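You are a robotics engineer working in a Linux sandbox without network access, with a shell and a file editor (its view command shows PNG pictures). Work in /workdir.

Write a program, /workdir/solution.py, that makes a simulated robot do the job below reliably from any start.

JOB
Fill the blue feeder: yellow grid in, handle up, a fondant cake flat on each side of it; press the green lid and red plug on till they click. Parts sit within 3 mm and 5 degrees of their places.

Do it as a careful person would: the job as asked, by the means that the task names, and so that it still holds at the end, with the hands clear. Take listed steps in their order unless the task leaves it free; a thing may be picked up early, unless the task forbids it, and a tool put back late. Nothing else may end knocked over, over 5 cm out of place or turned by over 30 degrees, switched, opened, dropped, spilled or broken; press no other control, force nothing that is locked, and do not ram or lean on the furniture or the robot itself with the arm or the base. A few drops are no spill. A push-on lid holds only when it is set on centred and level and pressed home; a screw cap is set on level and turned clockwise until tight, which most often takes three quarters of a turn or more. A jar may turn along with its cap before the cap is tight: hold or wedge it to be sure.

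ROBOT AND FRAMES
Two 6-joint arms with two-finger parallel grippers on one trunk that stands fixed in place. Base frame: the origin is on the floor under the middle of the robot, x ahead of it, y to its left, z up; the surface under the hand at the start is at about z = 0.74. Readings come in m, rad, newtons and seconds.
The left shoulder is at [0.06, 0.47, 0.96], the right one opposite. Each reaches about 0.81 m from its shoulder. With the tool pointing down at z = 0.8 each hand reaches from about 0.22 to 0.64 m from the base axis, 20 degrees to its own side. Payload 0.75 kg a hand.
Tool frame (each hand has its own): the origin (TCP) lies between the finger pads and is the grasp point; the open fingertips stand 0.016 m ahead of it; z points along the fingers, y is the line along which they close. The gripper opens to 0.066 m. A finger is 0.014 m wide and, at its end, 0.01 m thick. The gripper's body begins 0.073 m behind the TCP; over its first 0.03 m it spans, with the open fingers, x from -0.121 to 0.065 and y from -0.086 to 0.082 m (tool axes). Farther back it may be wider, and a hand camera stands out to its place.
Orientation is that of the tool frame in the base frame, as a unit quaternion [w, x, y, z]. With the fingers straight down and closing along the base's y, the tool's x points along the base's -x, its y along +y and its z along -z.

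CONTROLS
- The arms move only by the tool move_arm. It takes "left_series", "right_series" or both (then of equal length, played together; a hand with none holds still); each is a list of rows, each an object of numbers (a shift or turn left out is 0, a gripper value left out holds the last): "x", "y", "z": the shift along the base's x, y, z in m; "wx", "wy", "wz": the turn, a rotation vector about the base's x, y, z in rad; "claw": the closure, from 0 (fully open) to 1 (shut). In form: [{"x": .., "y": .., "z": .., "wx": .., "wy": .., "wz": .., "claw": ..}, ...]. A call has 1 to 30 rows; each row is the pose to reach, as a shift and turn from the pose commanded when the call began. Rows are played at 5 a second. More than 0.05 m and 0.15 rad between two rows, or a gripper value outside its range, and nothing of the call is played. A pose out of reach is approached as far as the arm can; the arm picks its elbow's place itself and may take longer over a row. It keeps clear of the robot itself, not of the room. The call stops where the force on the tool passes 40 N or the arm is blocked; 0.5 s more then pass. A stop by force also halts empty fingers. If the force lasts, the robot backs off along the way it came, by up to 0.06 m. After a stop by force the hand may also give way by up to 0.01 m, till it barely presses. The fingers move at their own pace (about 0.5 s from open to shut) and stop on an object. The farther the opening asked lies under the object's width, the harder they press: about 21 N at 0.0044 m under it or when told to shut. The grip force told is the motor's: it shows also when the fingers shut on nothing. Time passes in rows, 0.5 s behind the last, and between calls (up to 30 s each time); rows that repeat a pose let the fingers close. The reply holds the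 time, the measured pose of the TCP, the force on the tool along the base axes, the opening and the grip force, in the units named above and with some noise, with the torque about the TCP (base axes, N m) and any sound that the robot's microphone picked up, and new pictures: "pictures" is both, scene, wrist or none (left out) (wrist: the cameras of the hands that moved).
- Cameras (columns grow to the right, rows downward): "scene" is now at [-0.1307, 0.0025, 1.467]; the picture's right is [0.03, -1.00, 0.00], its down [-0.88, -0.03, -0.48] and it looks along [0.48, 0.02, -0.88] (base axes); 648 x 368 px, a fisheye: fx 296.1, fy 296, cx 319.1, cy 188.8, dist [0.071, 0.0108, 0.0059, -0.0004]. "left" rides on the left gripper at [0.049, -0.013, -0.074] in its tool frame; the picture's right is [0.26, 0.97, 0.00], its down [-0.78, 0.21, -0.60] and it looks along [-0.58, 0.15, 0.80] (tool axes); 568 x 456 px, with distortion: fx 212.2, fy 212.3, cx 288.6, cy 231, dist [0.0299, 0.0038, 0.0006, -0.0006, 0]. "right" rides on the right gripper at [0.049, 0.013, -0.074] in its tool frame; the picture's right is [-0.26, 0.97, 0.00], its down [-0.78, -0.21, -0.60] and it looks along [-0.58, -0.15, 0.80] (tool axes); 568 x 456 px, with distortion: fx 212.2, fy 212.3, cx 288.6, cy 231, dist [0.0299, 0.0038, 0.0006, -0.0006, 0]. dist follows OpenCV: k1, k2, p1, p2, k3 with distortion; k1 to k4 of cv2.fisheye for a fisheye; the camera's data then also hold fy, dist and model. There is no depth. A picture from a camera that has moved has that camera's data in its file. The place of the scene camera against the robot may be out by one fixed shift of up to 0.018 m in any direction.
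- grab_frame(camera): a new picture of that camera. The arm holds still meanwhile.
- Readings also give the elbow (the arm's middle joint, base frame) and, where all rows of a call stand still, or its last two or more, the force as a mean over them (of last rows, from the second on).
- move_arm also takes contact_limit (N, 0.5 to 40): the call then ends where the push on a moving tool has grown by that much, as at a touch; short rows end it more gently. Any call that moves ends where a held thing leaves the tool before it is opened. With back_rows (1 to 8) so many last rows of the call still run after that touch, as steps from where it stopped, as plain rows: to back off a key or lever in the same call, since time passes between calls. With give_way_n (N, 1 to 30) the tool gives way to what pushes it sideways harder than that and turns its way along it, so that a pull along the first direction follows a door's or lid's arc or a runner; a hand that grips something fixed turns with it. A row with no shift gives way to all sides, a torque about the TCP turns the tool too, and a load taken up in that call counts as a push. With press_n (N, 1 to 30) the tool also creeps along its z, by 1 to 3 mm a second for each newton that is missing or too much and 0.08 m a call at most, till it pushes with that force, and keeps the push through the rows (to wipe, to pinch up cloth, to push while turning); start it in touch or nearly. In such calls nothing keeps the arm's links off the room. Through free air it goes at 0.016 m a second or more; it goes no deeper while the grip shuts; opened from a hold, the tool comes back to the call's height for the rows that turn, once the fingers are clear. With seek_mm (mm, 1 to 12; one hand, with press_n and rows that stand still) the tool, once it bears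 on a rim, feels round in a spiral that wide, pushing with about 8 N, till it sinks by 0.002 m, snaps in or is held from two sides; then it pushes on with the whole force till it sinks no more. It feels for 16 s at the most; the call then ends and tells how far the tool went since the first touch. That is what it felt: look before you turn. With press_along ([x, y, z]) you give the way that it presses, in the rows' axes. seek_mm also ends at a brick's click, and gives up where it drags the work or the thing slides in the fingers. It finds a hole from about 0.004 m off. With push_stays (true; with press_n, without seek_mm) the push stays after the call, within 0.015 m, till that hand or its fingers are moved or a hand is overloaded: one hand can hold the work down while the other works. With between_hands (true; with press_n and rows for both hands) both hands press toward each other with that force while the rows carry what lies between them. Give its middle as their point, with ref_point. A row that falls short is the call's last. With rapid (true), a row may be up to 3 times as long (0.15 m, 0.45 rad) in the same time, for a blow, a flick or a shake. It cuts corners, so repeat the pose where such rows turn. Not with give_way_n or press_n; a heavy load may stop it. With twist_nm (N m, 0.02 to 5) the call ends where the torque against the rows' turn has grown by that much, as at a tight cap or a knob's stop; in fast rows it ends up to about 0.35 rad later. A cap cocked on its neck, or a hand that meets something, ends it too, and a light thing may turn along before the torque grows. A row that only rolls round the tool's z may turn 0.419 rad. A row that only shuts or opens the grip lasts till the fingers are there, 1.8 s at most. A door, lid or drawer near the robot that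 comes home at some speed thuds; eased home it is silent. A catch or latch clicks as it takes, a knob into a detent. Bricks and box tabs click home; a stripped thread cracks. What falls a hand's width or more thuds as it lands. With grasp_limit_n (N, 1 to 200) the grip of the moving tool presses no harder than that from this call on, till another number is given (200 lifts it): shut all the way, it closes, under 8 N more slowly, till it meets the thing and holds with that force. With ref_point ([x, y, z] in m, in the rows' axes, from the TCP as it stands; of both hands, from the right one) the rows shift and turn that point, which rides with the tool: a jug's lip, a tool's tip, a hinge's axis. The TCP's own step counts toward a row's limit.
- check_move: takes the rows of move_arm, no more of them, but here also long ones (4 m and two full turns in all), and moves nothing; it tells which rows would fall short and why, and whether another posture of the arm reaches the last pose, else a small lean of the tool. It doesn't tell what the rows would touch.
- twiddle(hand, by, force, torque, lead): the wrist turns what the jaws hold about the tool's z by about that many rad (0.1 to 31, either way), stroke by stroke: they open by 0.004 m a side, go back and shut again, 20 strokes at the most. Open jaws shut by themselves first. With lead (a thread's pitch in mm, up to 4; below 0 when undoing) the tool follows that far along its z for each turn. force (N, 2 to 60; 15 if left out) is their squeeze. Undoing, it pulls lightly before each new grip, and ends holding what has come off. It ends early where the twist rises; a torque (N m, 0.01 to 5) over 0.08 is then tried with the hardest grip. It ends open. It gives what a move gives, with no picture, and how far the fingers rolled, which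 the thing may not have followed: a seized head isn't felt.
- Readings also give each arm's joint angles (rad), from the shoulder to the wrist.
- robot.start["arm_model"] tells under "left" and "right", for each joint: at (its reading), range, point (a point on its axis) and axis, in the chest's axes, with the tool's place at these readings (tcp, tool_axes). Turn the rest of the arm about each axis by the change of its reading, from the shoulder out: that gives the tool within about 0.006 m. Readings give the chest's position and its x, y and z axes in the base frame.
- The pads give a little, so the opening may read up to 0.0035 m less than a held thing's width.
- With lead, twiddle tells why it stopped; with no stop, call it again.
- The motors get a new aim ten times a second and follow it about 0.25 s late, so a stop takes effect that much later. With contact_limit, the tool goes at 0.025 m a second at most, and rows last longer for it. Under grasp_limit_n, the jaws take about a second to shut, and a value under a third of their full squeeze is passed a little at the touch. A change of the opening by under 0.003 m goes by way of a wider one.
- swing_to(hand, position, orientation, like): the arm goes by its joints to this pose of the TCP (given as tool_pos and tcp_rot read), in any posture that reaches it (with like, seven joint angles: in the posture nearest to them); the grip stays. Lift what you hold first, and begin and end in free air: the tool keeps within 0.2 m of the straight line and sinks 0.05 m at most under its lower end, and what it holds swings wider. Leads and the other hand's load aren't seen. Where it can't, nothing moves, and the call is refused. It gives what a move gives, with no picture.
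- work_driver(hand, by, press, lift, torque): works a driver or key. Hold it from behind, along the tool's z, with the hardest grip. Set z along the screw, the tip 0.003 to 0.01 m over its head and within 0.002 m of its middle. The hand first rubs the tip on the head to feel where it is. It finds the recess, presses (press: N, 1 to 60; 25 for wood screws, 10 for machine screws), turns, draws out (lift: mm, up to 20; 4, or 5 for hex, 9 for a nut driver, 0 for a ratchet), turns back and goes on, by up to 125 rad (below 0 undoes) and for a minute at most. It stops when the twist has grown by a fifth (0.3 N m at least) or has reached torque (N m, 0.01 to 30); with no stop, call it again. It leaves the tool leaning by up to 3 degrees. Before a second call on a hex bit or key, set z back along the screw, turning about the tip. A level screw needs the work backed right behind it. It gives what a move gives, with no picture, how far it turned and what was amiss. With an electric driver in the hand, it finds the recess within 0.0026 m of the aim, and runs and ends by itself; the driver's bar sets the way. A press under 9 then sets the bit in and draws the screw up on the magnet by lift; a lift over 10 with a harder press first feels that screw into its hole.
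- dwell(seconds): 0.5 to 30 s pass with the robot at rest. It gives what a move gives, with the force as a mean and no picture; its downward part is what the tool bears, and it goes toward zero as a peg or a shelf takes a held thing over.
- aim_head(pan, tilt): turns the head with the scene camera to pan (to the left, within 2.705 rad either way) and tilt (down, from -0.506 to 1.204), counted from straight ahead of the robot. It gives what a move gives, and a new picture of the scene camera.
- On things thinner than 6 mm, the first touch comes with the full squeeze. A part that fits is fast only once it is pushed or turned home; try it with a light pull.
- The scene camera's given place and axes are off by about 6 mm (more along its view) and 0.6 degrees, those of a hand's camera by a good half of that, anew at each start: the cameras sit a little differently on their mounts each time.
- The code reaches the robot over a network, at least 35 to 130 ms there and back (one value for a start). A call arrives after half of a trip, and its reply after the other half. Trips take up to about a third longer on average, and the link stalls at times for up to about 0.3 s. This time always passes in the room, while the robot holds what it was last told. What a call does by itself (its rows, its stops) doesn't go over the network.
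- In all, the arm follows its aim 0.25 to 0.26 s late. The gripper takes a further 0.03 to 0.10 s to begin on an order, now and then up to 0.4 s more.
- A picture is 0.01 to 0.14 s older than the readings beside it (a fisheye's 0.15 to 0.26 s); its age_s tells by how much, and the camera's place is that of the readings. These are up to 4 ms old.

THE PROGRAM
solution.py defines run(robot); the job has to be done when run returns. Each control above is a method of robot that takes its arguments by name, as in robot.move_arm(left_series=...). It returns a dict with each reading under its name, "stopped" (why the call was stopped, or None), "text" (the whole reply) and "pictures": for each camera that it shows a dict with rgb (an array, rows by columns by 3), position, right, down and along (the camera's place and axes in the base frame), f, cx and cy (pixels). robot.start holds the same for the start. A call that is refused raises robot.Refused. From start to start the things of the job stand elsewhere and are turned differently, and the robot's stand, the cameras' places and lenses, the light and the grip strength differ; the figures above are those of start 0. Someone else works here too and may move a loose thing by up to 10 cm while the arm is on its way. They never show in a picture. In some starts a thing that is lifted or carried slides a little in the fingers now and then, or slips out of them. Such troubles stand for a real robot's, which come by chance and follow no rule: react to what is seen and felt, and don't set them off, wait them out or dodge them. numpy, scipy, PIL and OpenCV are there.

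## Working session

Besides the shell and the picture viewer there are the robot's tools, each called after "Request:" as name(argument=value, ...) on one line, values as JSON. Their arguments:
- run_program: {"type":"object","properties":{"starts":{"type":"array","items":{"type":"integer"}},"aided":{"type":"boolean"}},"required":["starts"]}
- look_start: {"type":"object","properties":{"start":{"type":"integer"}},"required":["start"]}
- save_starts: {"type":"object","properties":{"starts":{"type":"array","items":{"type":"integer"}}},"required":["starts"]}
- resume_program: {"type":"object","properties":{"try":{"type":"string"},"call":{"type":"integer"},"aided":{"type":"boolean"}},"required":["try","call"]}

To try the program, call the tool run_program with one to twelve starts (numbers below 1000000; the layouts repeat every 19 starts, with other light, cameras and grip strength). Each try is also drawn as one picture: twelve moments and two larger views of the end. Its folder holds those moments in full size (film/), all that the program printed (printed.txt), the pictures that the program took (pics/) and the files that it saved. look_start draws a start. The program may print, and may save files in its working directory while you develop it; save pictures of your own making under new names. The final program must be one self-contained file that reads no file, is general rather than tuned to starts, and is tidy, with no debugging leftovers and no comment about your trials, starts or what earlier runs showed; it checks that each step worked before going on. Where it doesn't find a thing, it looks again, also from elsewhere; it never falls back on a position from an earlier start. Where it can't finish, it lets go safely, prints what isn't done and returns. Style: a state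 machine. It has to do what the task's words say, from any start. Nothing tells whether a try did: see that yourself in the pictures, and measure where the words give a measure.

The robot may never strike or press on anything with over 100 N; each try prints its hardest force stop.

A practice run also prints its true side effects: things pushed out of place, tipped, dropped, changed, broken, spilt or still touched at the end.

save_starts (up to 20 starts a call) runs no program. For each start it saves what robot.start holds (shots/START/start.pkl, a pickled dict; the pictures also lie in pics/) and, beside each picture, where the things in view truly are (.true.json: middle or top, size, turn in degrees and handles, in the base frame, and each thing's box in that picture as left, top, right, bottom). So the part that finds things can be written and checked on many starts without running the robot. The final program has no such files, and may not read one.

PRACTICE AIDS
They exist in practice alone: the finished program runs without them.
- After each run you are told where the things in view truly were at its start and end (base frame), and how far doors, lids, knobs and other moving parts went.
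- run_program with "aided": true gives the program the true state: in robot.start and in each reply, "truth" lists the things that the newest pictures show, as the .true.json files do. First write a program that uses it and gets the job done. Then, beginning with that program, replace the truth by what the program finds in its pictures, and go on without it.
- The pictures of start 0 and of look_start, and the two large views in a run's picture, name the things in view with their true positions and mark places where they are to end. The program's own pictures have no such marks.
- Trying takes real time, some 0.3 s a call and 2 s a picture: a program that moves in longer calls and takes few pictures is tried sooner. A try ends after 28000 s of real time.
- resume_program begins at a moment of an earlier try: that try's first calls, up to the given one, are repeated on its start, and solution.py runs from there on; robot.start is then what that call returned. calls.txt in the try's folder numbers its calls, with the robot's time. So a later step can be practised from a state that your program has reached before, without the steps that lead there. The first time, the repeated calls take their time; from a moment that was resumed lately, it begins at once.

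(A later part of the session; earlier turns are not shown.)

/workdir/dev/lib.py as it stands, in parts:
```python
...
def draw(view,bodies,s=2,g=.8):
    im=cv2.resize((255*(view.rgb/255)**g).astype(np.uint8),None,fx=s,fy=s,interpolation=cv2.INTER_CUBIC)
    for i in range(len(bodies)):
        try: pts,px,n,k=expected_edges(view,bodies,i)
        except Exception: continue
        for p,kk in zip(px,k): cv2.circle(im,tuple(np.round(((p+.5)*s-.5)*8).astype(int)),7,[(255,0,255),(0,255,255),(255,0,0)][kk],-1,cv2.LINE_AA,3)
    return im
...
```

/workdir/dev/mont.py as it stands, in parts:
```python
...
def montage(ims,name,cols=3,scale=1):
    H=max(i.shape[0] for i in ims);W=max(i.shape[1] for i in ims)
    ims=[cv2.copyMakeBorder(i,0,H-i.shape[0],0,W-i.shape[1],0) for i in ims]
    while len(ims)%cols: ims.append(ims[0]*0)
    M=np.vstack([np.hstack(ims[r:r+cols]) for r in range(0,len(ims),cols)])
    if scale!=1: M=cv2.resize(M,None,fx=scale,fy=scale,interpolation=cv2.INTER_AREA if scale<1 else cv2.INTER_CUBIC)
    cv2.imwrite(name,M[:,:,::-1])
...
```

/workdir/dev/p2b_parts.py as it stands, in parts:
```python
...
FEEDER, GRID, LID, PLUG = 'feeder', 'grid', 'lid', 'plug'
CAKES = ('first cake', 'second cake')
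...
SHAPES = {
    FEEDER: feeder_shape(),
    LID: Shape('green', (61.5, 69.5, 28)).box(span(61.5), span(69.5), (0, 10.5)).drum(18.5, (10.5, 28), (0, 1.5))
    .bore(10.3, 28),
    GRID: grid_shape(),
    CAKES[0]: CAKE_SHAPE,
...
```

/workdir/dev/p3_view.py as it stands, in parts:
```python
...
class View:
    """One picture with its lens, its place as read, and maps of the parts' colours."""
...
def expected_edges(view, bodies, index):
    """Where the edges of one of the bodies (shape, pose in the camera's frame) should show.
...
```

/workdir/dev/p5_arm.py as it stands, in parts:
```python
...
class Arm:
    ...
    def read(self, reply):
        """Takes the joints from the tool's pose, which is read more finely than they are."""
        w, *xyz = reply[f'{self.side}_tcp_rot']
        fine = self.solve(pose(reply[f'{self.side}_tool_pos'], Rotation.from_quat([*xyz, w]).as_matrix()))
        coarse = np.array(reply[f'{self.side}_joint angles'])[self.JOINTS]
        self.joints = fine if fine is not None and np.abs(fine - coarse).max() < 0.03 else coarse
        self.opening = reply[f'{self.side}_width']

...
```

```bash
cd /workdir && cut -c1-230 runs/017_start21/trace.txt
```

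```text
  0 mount right True
  0 mount left True
  0 == survey 
  4 known ['feeder', 'lid', 'grid', 'first cake', 'second cake', 'plug']
  4 == choose 
  4 == inspect grid
  7    see l:grid 0.94/313/21  s:grid 0.83/65/1
 12    see r:feed 0.93/350/6  s:feed 0.96/264/0
 12 == choose grid
 12 plan grid left 32.3 tilt 35
 12 == approach grid
 16    see l:grid 0.98/272/15
 16 == reach grid
 18    see l:grid 0.97/418/1
 20    see l:grid 0.97/383/1
 26    steer 0.3/10 1.9/9 0.2/5 2.0/-2 0.3/-3 [-0.0 0.4 -3.3 0.0 0.3 0.1]
 27    see l:grid 0.88/385/0
 27    grip error [0.2 0.3 -3.1 0.0 0.3 0.1]
 27 == grasp grid
 28    width 0.0032
 30    see l:grid 0.96/400/0
 30    in hand [-2.1 0.0 -2.4 0.2 -0.1 -0.1]
 30 == carry grid
 32    see l:feed 0.91/60/2  r:feed 0.85/364/2  s:feed 0.96/301/1
 34    see l:grid 0.94/398/0  l:feed 0.53/20/-1  r:grid 0.68/100/5  r:feed 0.88/212/2  s:grid 0.62/104/3  s:feed 0.92/133/0
 34    offset [-2.1 -1.7 76.4 -0.6 -0.6 -1.0] in hand [-2.1 -0.0 -2.4 0.3 -0.0 -0.2] TRUE -3.0 -2.1 z842 yaw-1 feeder [500, -1, 767]
 34 == align grid
 42    steer 4.1/19 2.1/19 1.6/16 1.5/12 0.7/8 1.5/2 1.4/1 1.5/-0 1.0/0 [0.1 0.6 0.5 1.1 0.4 -0.2]
 43    see l:grid 0.94/396/0  l:feed 0.50/21/-1  r:grid 0.65/90/1  r:feed 0.91/192/1  s:grid 0.49/82/-1  s:feed 0.91/106/1
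 43    offset [0.4 -0.4 57.6 0.5 -1.2 -0.1] in hand [-2.1 -0.0 -2.4 0.3 -0.0 -0.3] TRUE -1.0 -1.0 z824 yaw0 feeder [500, -1, 767]
 43 == lower grid
 48    steer 0.8/18 2.0/16 1.2/11 1.6/6 3.8/-2 0.6/-1 [-0.2 0.3 -1.1 1.0 0.3 -0.3]
 49    see l:grid 0.76/287/0  l:feed 0.89/159/0  r:grid 0.50/21/-1  r:feed 0.90/232/6  s:grid 0.55/62/0  s:feed 0.89/129/4
 49    offset [-0.1 -0.9 39.2 0.3 -1.1 -0.0] in hand [-2.3 -0.1 -2.3 0.3 -0.0 -0.3] TRUE -1.0 -2.0 z805 yaw0 feeder [499, -1, 767]
 51    see l:grid 0.70/81/8  l:feed 0.84/80/2  r:grid 0.78/50/5  r:feed 0.93/226/8  s:grid 0.70/30/1  s:feed 0.90/159/1
 51    offset [0.0 0.9 0.6 -0.6 -0.2 1.1] in hand [-2.4 -0.9 -2.4 -0.7 0.1 -0.6] TRUE 0.0 0.0 z766 yaw0 feeder [500, 1, 767]
 51 == release grid
 53 == check grid
 54    see l:feed 0.89/174/3  l:grid 0.91/287/0  r:feed 0.86/237/8  r:grid 0.79/72/3  s:feed 0.90/159/1  s:grid 0.52/41/0
 54 FINAL offset grid [0.1 0.2 0.6 -0.1 -0.1 0.3] TRUE 0.0 0.0 z767 yaw0 feeder [500, 1, 767]
 54 == choose grid
 54 plan first cake left 4.5 tilt 25
 54 == approach first cake
 59    see l:firs 0.89/72/3
 59 == reach first cake
 61    see l:firs 0.81/73/8
 65    steer 0.6/10 0.8/6 1.1/2 0.5/0 [-0.2 0.6 0.2 0.2 0.5 -0.1]
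 66    see l:firs 0.75/80/3
 66    grip error [-0.1 1.2 0.4 -0.1 0.4 -0.2]
 66 == grasp first cake
 67    width 0.0413
 69    see l:firs 0.68/63/0
 69    in hand [1.3 0.0 -0.4 0.0 -0.6 -0.4]
 69 == carry first cake
 71    see l:feed -  r:feed 0.95/268/7  s:feed 0.92/164/2
 74    see l:firs 0.75/88/39  l:feed 0.67/121/0  r:firs 0.77/125/5  r:feed 0.95/223/1  s:firs 0.76/78/2  s:feed 0.93/135/1
 74    offset [-1.4 1.7 61.2 2.8 1.4 -0.2] in hand [-0.6 0.0 3.1 0.0 -3.6 -0.4] TRUE -0.6 1.5 z827 yaw-0 feeder [500, 1, 767]
 74 == align first cake
 79    steer 1.3/5 0.3/5 0.4/4 0.8/2 0.6/-0 [0.9 -0.0 -0.4 -0.0 -0.1 0.1]
 80    see l:firs 0.78/79/1  l:feed 0.59/126/0  r:firs 0.79/104/1  r:feed 0.95/217/0  s:firs 0.75/63/1  s:feed 0.92/127/0
 80    offset [-0.0 -0.7 53.6 0.1 0.1 0.1] in hand [-0.7 -0.1 3.0 0.1 -3.8 -0.4] TRUE 0.5 -0.5 z819 yaw0 feeder [500, 1, 767]
 80 == lower_cake first cake
 89    steer 1.0/32 0.9/27 0.3/26 0.9/22 0.7/17 1.6/13 0.8/9 0.4/4 1.2/0 0.5/0 [-0.0 0.4 0.2 -0.3 -0.3 -0.3]
 90    see l:firs 0.71/70/2  l:feed 0.54/59/51  r:firs 0.65/50/5  r:feed 0.82/201/37  s:firs 0.77/25/-1  s:feed 0.94/124/5
 90    offset [2.0 0.8 22.5 -0.3 0.7 -1.4] in hand [-0.8 -0.1 3.1 0.2 -3.8 -0.4] TRUE 0.4 0.5 z788 yaw0 feeder [500, 1, 767]
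 90    tips 4.5 off 2.36
 93    steer 2.4/1 1.0/2 1.2/0 0.6/-0 [-0.5 -0.0 -0.4 -1.1 0.0 -0.1]
 94    see l:firs 0.76/76/2  l:feed 0.55/68/35  r:firs 0.71/52/2  r:feed 0.83/215/29  s:firs 0.78/29/0  s:feed 0.94/124/5
 94    offset [0.3 0.2 21.5 0.0 1.5 0.1] in hand [-1.1 -0.1 3.2 0.2 -3.7 -0.4] TRUE -1.5 -0.5 z787 yaw1 feeder [500, 1, 767]
 94    tips 3.4 off 0.4
 94 == release first cake
 96 == check first cake
 97    see l:feed 0.63/149/1  l:firs 0.64/38/6  r:feed 0.83/257/14  r:firs 0.88/46/6  s:feed 0.87/150/2  s:firs 0.86/49/1
 97 FINAL offset first cake [-1.6 -0.6 0.4 0.6 -0.1 -0.3] TRUE -1.6 0.5 z766 yaw1 feeder [500, 1, 767]
 97 == choose first cake
 97 plan second cake left 20.4 tilt 45
 97 == approach second cake
101    see l:seco 0.82/58/3
101 == reach second cake
103    see l:seco 0.88/93/4
107    steer 0.6/10 0.4/6 0.8/2 0.5/-1 [-0.7 -0.4 -0.5 -0.3 0.4 -0.1]
108    see l:seco 0.75/74/3
108    grip error [-0.7 -0.6 -1.1 -0.2 0.8 -0.0]
108 == grasp second cake
109    width 0.0417
111    see l:seco 0.82/78/2
111    in hand [-0.7 0.3 -1.0 -0.4 -1.1 0.6]
111 == carry second cake
113    see l:feed 0.90/43/1  r:feed 0.82/190/3  s:feed 0.89/192/1
116    see l:seco 0.58/60/53  l:feed 0.90/45/0  r:seco 0.86/123/7  r:feed 0.91/157/1  s:seco 0.84/78/0  s:feed 0.85/137/0
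116    offset [-0.1 -8.2 71.4 -1.0 -0.9 -0.1] in hand [2.1 0.5 2.7 -0.1 -1.2 -0.1] TRUE -1.3 -7.5 z836 yaw0 feeder [500, 1, 767]
116 == align second cake
123    steer 0.9/9 1.0/6 0.6/7 0.8/5 0.6/2 0.6/-1 [-0.6 0.8 -1.0 -0.1 0.0 -0.1]
124    see l:seco 0.67/71/3  l:feed 0.86/39/2  r:seco 0.89/110/3  r:feed 0.87/139/1  s:seco 0.86/76/1  s:feed 0.83/122/0
124    offset [0.2 0.7 53.0 0.2 0.1 -0.0] in hand [2.3 0.4 2.5 -0.1 -1.3 -0.2] TRUE -0.5 1.5 z818 yaw0 feeder [500, 1, 767]
124 == lower_cake second cake
140    steer 1.0/31 1.2/27 2.4/27 1.3/23 0.5/18 3.3/10 1.1/12 2.6/12 0.5/10 0.5/7 1.5/1 0.4/2 1.9/3 3.8/-5 1.7/-5 2.1/-4 0.7/-4 [0.5 -0.2 -3.8 -0.5 -0.5 0.1]
141    see l:seco 0.75/64/1  l:feed 0.87/79/3  r:seco 0.81/62/4  r:feed 0.80/135/2  s:seco 0.84/52/0  s:feed 0.86/128/0
141    offset [-1.2 -0.7 18.9 -0.6 0.4 0.2] in hand [2.4 0.4 2.4 -0.1 -1.3 -0.0] TRUE -0.4 -0.5 z784 yaw0 feeder [500, 1, 767]
141    tips 0.7 off 1.44
148    steer 3.4/10 0.4/11 0.8/10 1.2/10 1.3/10 0.4/5 0.4/1 [0.3 0.3 1.0 -0.3 -0.7 0.1]
149    see l:seco 0.74/68/1  l:feed 0.88/80/1  r:seco 0.83/64/2  r:feed 0.80/138/3  s:seco 0.86/50/0  s:feed 0.86/126/0
149    offset [-0.2 0.1 22.2 -0.7 0.6 0.0] in hand [2.4 0.3 2.4 -0.1 -1.3 -0.1] TRUE 0.5 0.5 z787 yaw0 feeder [500, 1, 767]
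149    tips 4.1 off 0.22
149 == release second cake
151 == check second cake
152    see l:feed 0.87/114/0  l:seco 0.88/59/0  r:feed 0.90/200/2  r:seco 0.89/71/6  s:feed 0.81/154/1  s:seco 0.93/70/1
152 FINAL offset second cake [0.1 -0.6 0.8 -0.0 -0.2 -0.5] TRUE -0.4 -0.5 z766 yaw-1 feeder [500, 1, 767]
152 == choose second cake
152 plan lid right 4.8 tilt 25
152 == approach lid
155    see r:lid 0.04/8/-1  r!:lid 0.05/9/-1
155 TROUBLE the lid isn't where it was
155 == recover lid
156 == choose lid
157    searched left missing []
157 plan lid right 4.3 tilt 25
157 == approach lid
161    see r:lid 0.87/180/8
161 == reach lid
163    see r:lid 0.74/156/2
170    steer 1.3/20 0.4/16 0.5/12 0.6/10 0.2/7 0.4/2 1.1/-1 0.6/-2 [-0.9 -0.1 -2.5 0.8 0.2 0.2]
171    see r:lid 0.80/144/0
171    grip error [-0.6 0.4 -2.3 0.9 0.1 0.2]
171 == grasp lid
172    width 0.0362
174    see r:lid 0.65/105/1
174    in hand [-1.5 0.5 -2.1 -0.3 -0.7 0.3]
174 == carry lid
177    see r:feed -  l:feed 0.92/218/3  s:feed 0.84/178/2
180    see r:lid 0.76/148/98  r:feed -  l:lid 0.90/220/5  l:feed 0.88/114/2  s:lid 0.87/126/2  s:feed 0.92/107/1
180    offset [1.9 4.3 31.1 2.0 2.4 3.3] in hand [-0.9 0.1 -3.3 -1.6 0.0 -2.7] TRUE 0.9 3.0 z829 yaw3 feeder [500, 1, 767]
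180 == align lid
188    steer 5.2/11 1.6/11 1.1/10 0.8/8 2.0/7 1.2/0 0.5/0 [0.0 0.0 0.2 -0.4 -0.2 0.4]
189    see r:lid 0.77/148/21  r:feed -  l:lid 0.89/239/0  l:feed 0.94/105/2  s:lid 0.92/127/2  s:feed 0.92/87/0
189    offset [-0.1 -0.2 15.1 -0.4 0.2 0.6] in hand [-1.0 0.2 -3.3 -1.8 -0.3 -2.7] TRUE -1.0 -1.0 z813 yaw-0 feeder [500, 1, 767]
189 == lower lid
202    steer 0.8/14 1.7/10 0.9/8 0.9/4 1.1/2 1.3/1 1.3/1 1.3/2 1.8/1 1.5/1 1.1/1 1.0/1 0.4/2 0.4/1 [0.3 0.1 1.2 -0.6 -1.3 0.1]
203    see r:lid 0.72/139/1  r:feed -  l:lid 0.92/231/1  l:feed 0.93/79/1  s:lid 0.93/126/1  s:feed 0.90/63/1
203    offset [0.7 0.0 2.5 -1.1 0.2 0.3] in hand [-1.0 0.3 -3.3 -2.4 -0.5 -3.1] TRUE 0.0 -1.0 z801 yaw0 feeder [500, 0, 767]
203 == press lid
204    TEXT heard: snap
204    press 16 [-5.9, -5.3, 31.4] [0.4984, 0.0022, 0.815] [-1.6 4.9 17.2 1.8 -0.5 -0.6]
205    eased [13.0, 12.8, -0.8] [0.498, 0.0014, 0.8154]
205 == release lid
207 == check lid
208    see r:feed -  r:lid 0.84/196/1  l:feed 0.93/79/0  l:lid 0.97/308/4  s:feed 0.85/64/1  s:lid 0.95/198/2
208 FINAL offset lid [0.3 0.4 0.9 -0.5 0.0 0.1] TRUE 0.0 0.0 z800 yaw0 feeder [500, 0, 767]
208 == choose lid
208 plan plug right 5.1 tilt 30
208 == approach plug
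211    see r:plug 0.89/69/5
211 == reach plug
213    see r:plug 0.87/66/1
217    steer 1.8/12 1.3/7 0.2/4 0.5/-1 [-0.4 -0.6 -0.7 0.8 0.1 -0.2]
218    see r:plug 0.86/74/0
218    grip error [-0.0 -0.6 -0.7 1.0 0.1 -0.2]
218 == grasp plug
219    width 0.0287
221    see r:plug 0.87/82/2
221    in hand [-0.1 -0.3 -0.6 0.5 0.6 -0.2]
221 == carry plug
223    see r:lid 0.82/28/2  l:lid 0.96/318/1  s:lid 0.97/217/2
225    see r:plug 0.77/74/0  r:lid 0.71/143/1  l:plug 0.84/56/10  l:lid 0.96/317/2  s:plug 0.00/0/-1  s:lid 0.89/167/1
225    offset [1.7 0.5 35.0 0.4 -1.4 0.0] in hand [0.3 -0.3 -1.3 0.6 0.8 -0.2] TRUE 2.0 0.0 z852 yaw-25 feeder [500, 0, 800]
225 == align plug
233    steer 2.7/20 3.4/24 1.8/23 1.6/17 1.6/14 1.8/10 1.6/6 0.9/3 0.9/1 [-0.5 0.3 0.7 -0.3 0.1 0.0]
234    see r:plug 0.75/67/0  r:lid 0.77/115/2  l:plug 0.80/45/1  l:lid 0.91/262/2  s:plug 0.00/0/-1  s:lid 0.88/157/0
234    offset [-0.3 -0.6 15.2 -0.2 -0.4 0.0] in hand [0.4 -0.3 -1.4 0.6 0.9 -0.2] TRUE 0.0 -1.0 z833 yaw-25 feeder [500, 0, 800]
234 == lower plug
238    steer 1.1/14 1.9/10 0.4/6 0.6/2 0.1/0 [-0.0 -0.1 0.5 -0.4 -0.2 -0.1]
239    see r:plug 0.72/54/0  r:lid 0.86/114/1  l:plug 0.70/31/1  l:lid 0.92/231/1  s:plug 0.00/0/-1  s:lid 0.88/138/0
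239    offset [0.5 -0.0 1.6 0.7 -0.3 0.0] in hand [0.4 -0.4 -1.7 0.9 0.6 -0.3] TRUE 1.0 -1.0 z819 yaw-25 feeder [500, 0, 800]
239 == press plug
240    TEXT heard: snap
240    press 10 [-2.5, -3.0, 17.9] [0.4964, 0.0011, 0.8343] [5.3 2.3 15.1 1.9 -1.1 -0.7]
241    eased [5.2, 5.7, -1.6] [0.4969, 0.0015, 0.8345]
241 == release plug
243 == check plug
244    see r:lid 0.95/133/0  r:plug 0.88/56/1  l:lid 0.94/243/1  l:plug 0.82/52/1  s:lid 0.97/200/1  s:plug 0.88/46/0
244 FINAL offset plug [-0.1 0.0 -0.8 -0.0 0.1 0.0] TRUE 0.0 0.0 z817 yaw-25 feeder [500, 0, 800]
244 == choose plug
244 == finish plug
```

View /workdir/runs/017_start21/film.png

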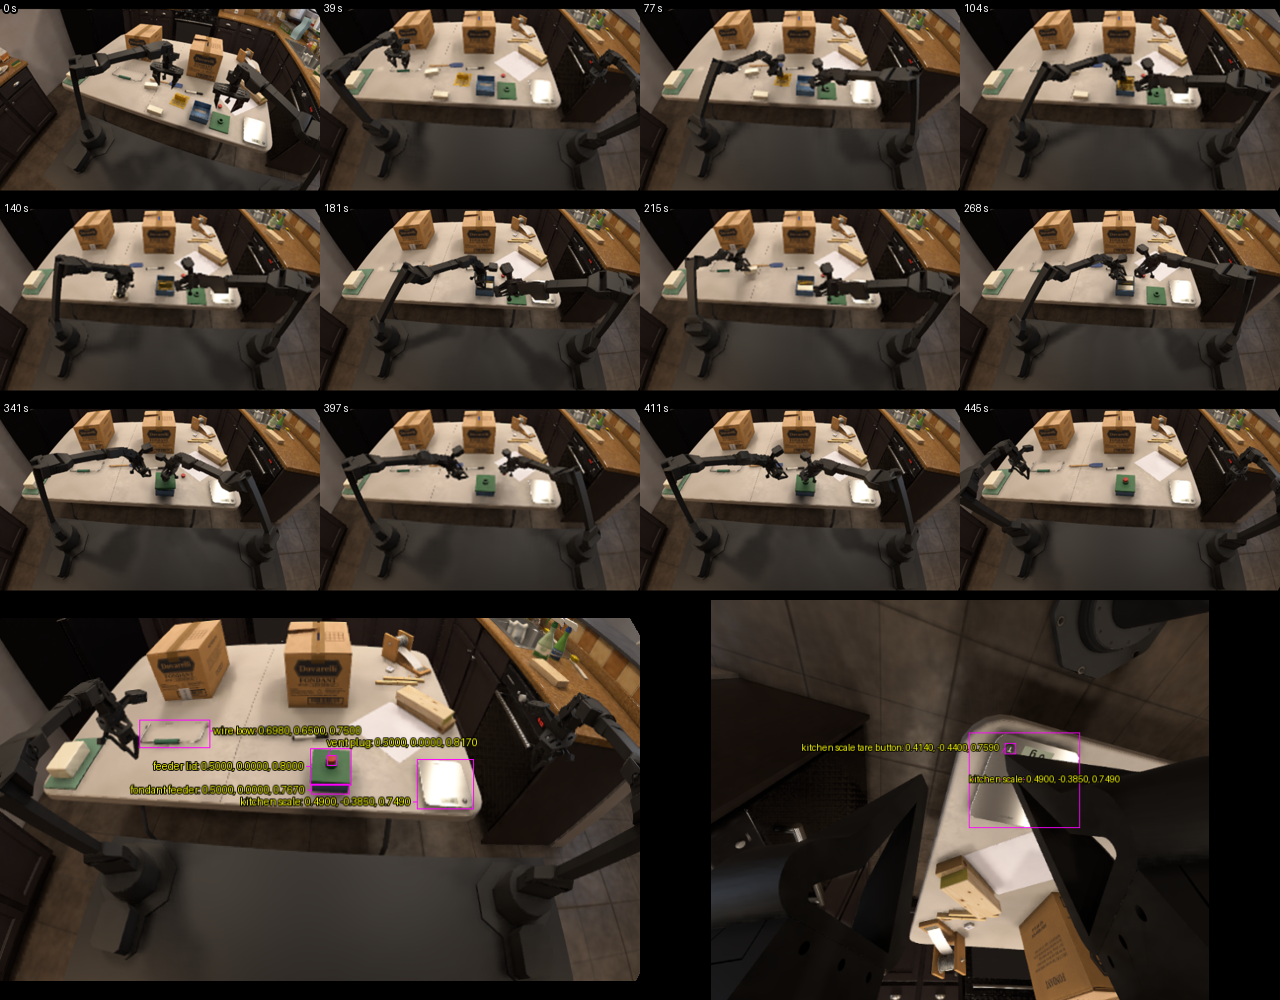

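```bash
cd /workdir && cat dev/ov.py; python3 dev/ov.py 017_start21 94 lr
```

```text
exec(open('/workdir/dev/lib.py').read())
# usage: ov.py run calls(comma) [cams] [crop px] [scale]
log=pickle.load(open(f'runs/{sys.argv[1]}/log.pkl','rb'))
cams=sys.argv[3] if len(sys.argv)>3 else 'lrs'
ims=[]
for i in map(int,sys.argv[2].split(',')):
    name,kw,rep,ex=log[i]
    for c,p in (rep.get('pictures') or {}).items():
        if c[0] not in cams: continue
        v=View(p); b=ex.get('bodies',{}).get(c,[]); bodies=[(SHAPES[n],q) for n,q in b]
        s=4 if c=='scene' else 1.5
        if 'raw' in sys.argv: bodies=[]
        im=draw(v,bodies,s)
        pts=[v.project(q[:3,3]) for n,q in b if n==ex['names'][0]]
        cx,cy=(pts[0]*s if pts else np.array(im.shape[1::-1])/2)
        W,H=620,520
        x0=int(np.clip(cx-W/2,0,im.shape[1]-W)); y0=int(np.clip(cy-H/2,0,im.shape[0]-H))
        ims.append(lab(im[y0:y0+H,x0:x0+W],f'{i}{c}'))
montage(ims,'my/a.png',3)
```

View /workdir/my/a.png

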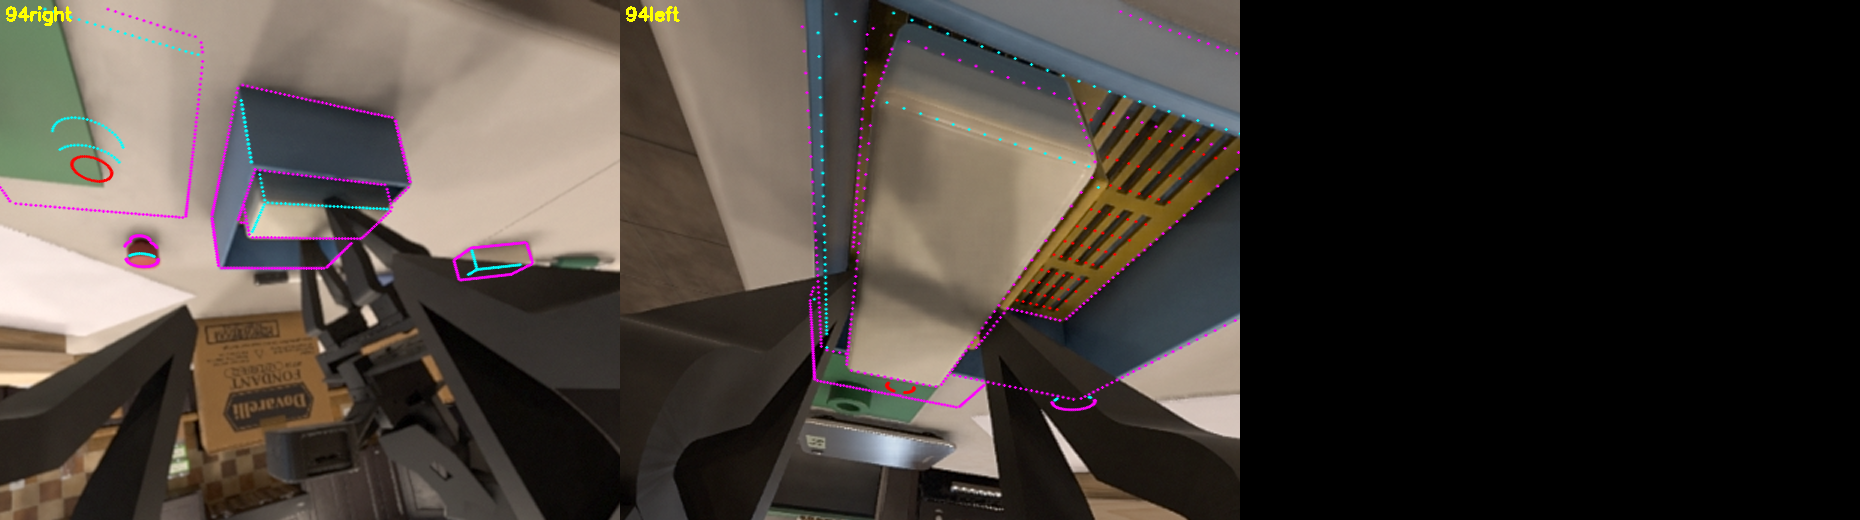

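```bash
cd /workdir && cat > dev/ov2.py <<'EOF'
exec(open('/workdir/dev/lib.py').read())
# usage: ov2.py run call cam x0 y0 x1 y1 scale [names]
log=pickle.load(open(f'runs/{sys.argv[1]}/log.pkl','rb')); i=int(sys.argv[2]); c=sys.argv[3]
x0,y0,x1,y1=map(int,sys.argv[4:8]); s=float(sys.argv[8])
name,kw,rep,ex=log[i]; v=View(rep['pictures'][c]); b=ex['bodies'][c]; bodies=[(SHAPES[n],q) for n,q in b]
raw=draw(v,[],s); im=raw.copy()
cols={FEEDER:(0,255,255),GRID:(255,0,0),CAKES[0]:(255,0,255),CAKES[1]:(255,128,255),LID:(255,255,0),PLUG:(255,255,255)}
for k,(n,q) in enumerate(b):
    try: pts,px,nn,kk=expected_edges(v,bodies,k)
    except Exception: continue
    for p in px: cv2.circle(im,tuple(np.round(((p+.5)*s-.5)*8).astype(int)),10,cols[n],-1,cv2.LINE_AA,3)
sl=np.s_[int(y0*s):int(y1*s),int(x0*s):int(x1*s)]
montage([raw[sl],im[sl]],'my/a.png',2)
EOF
python3 dev/ov2.py 017_start21 94 left 100 0 568 330 2
```

```text
(no output)
```

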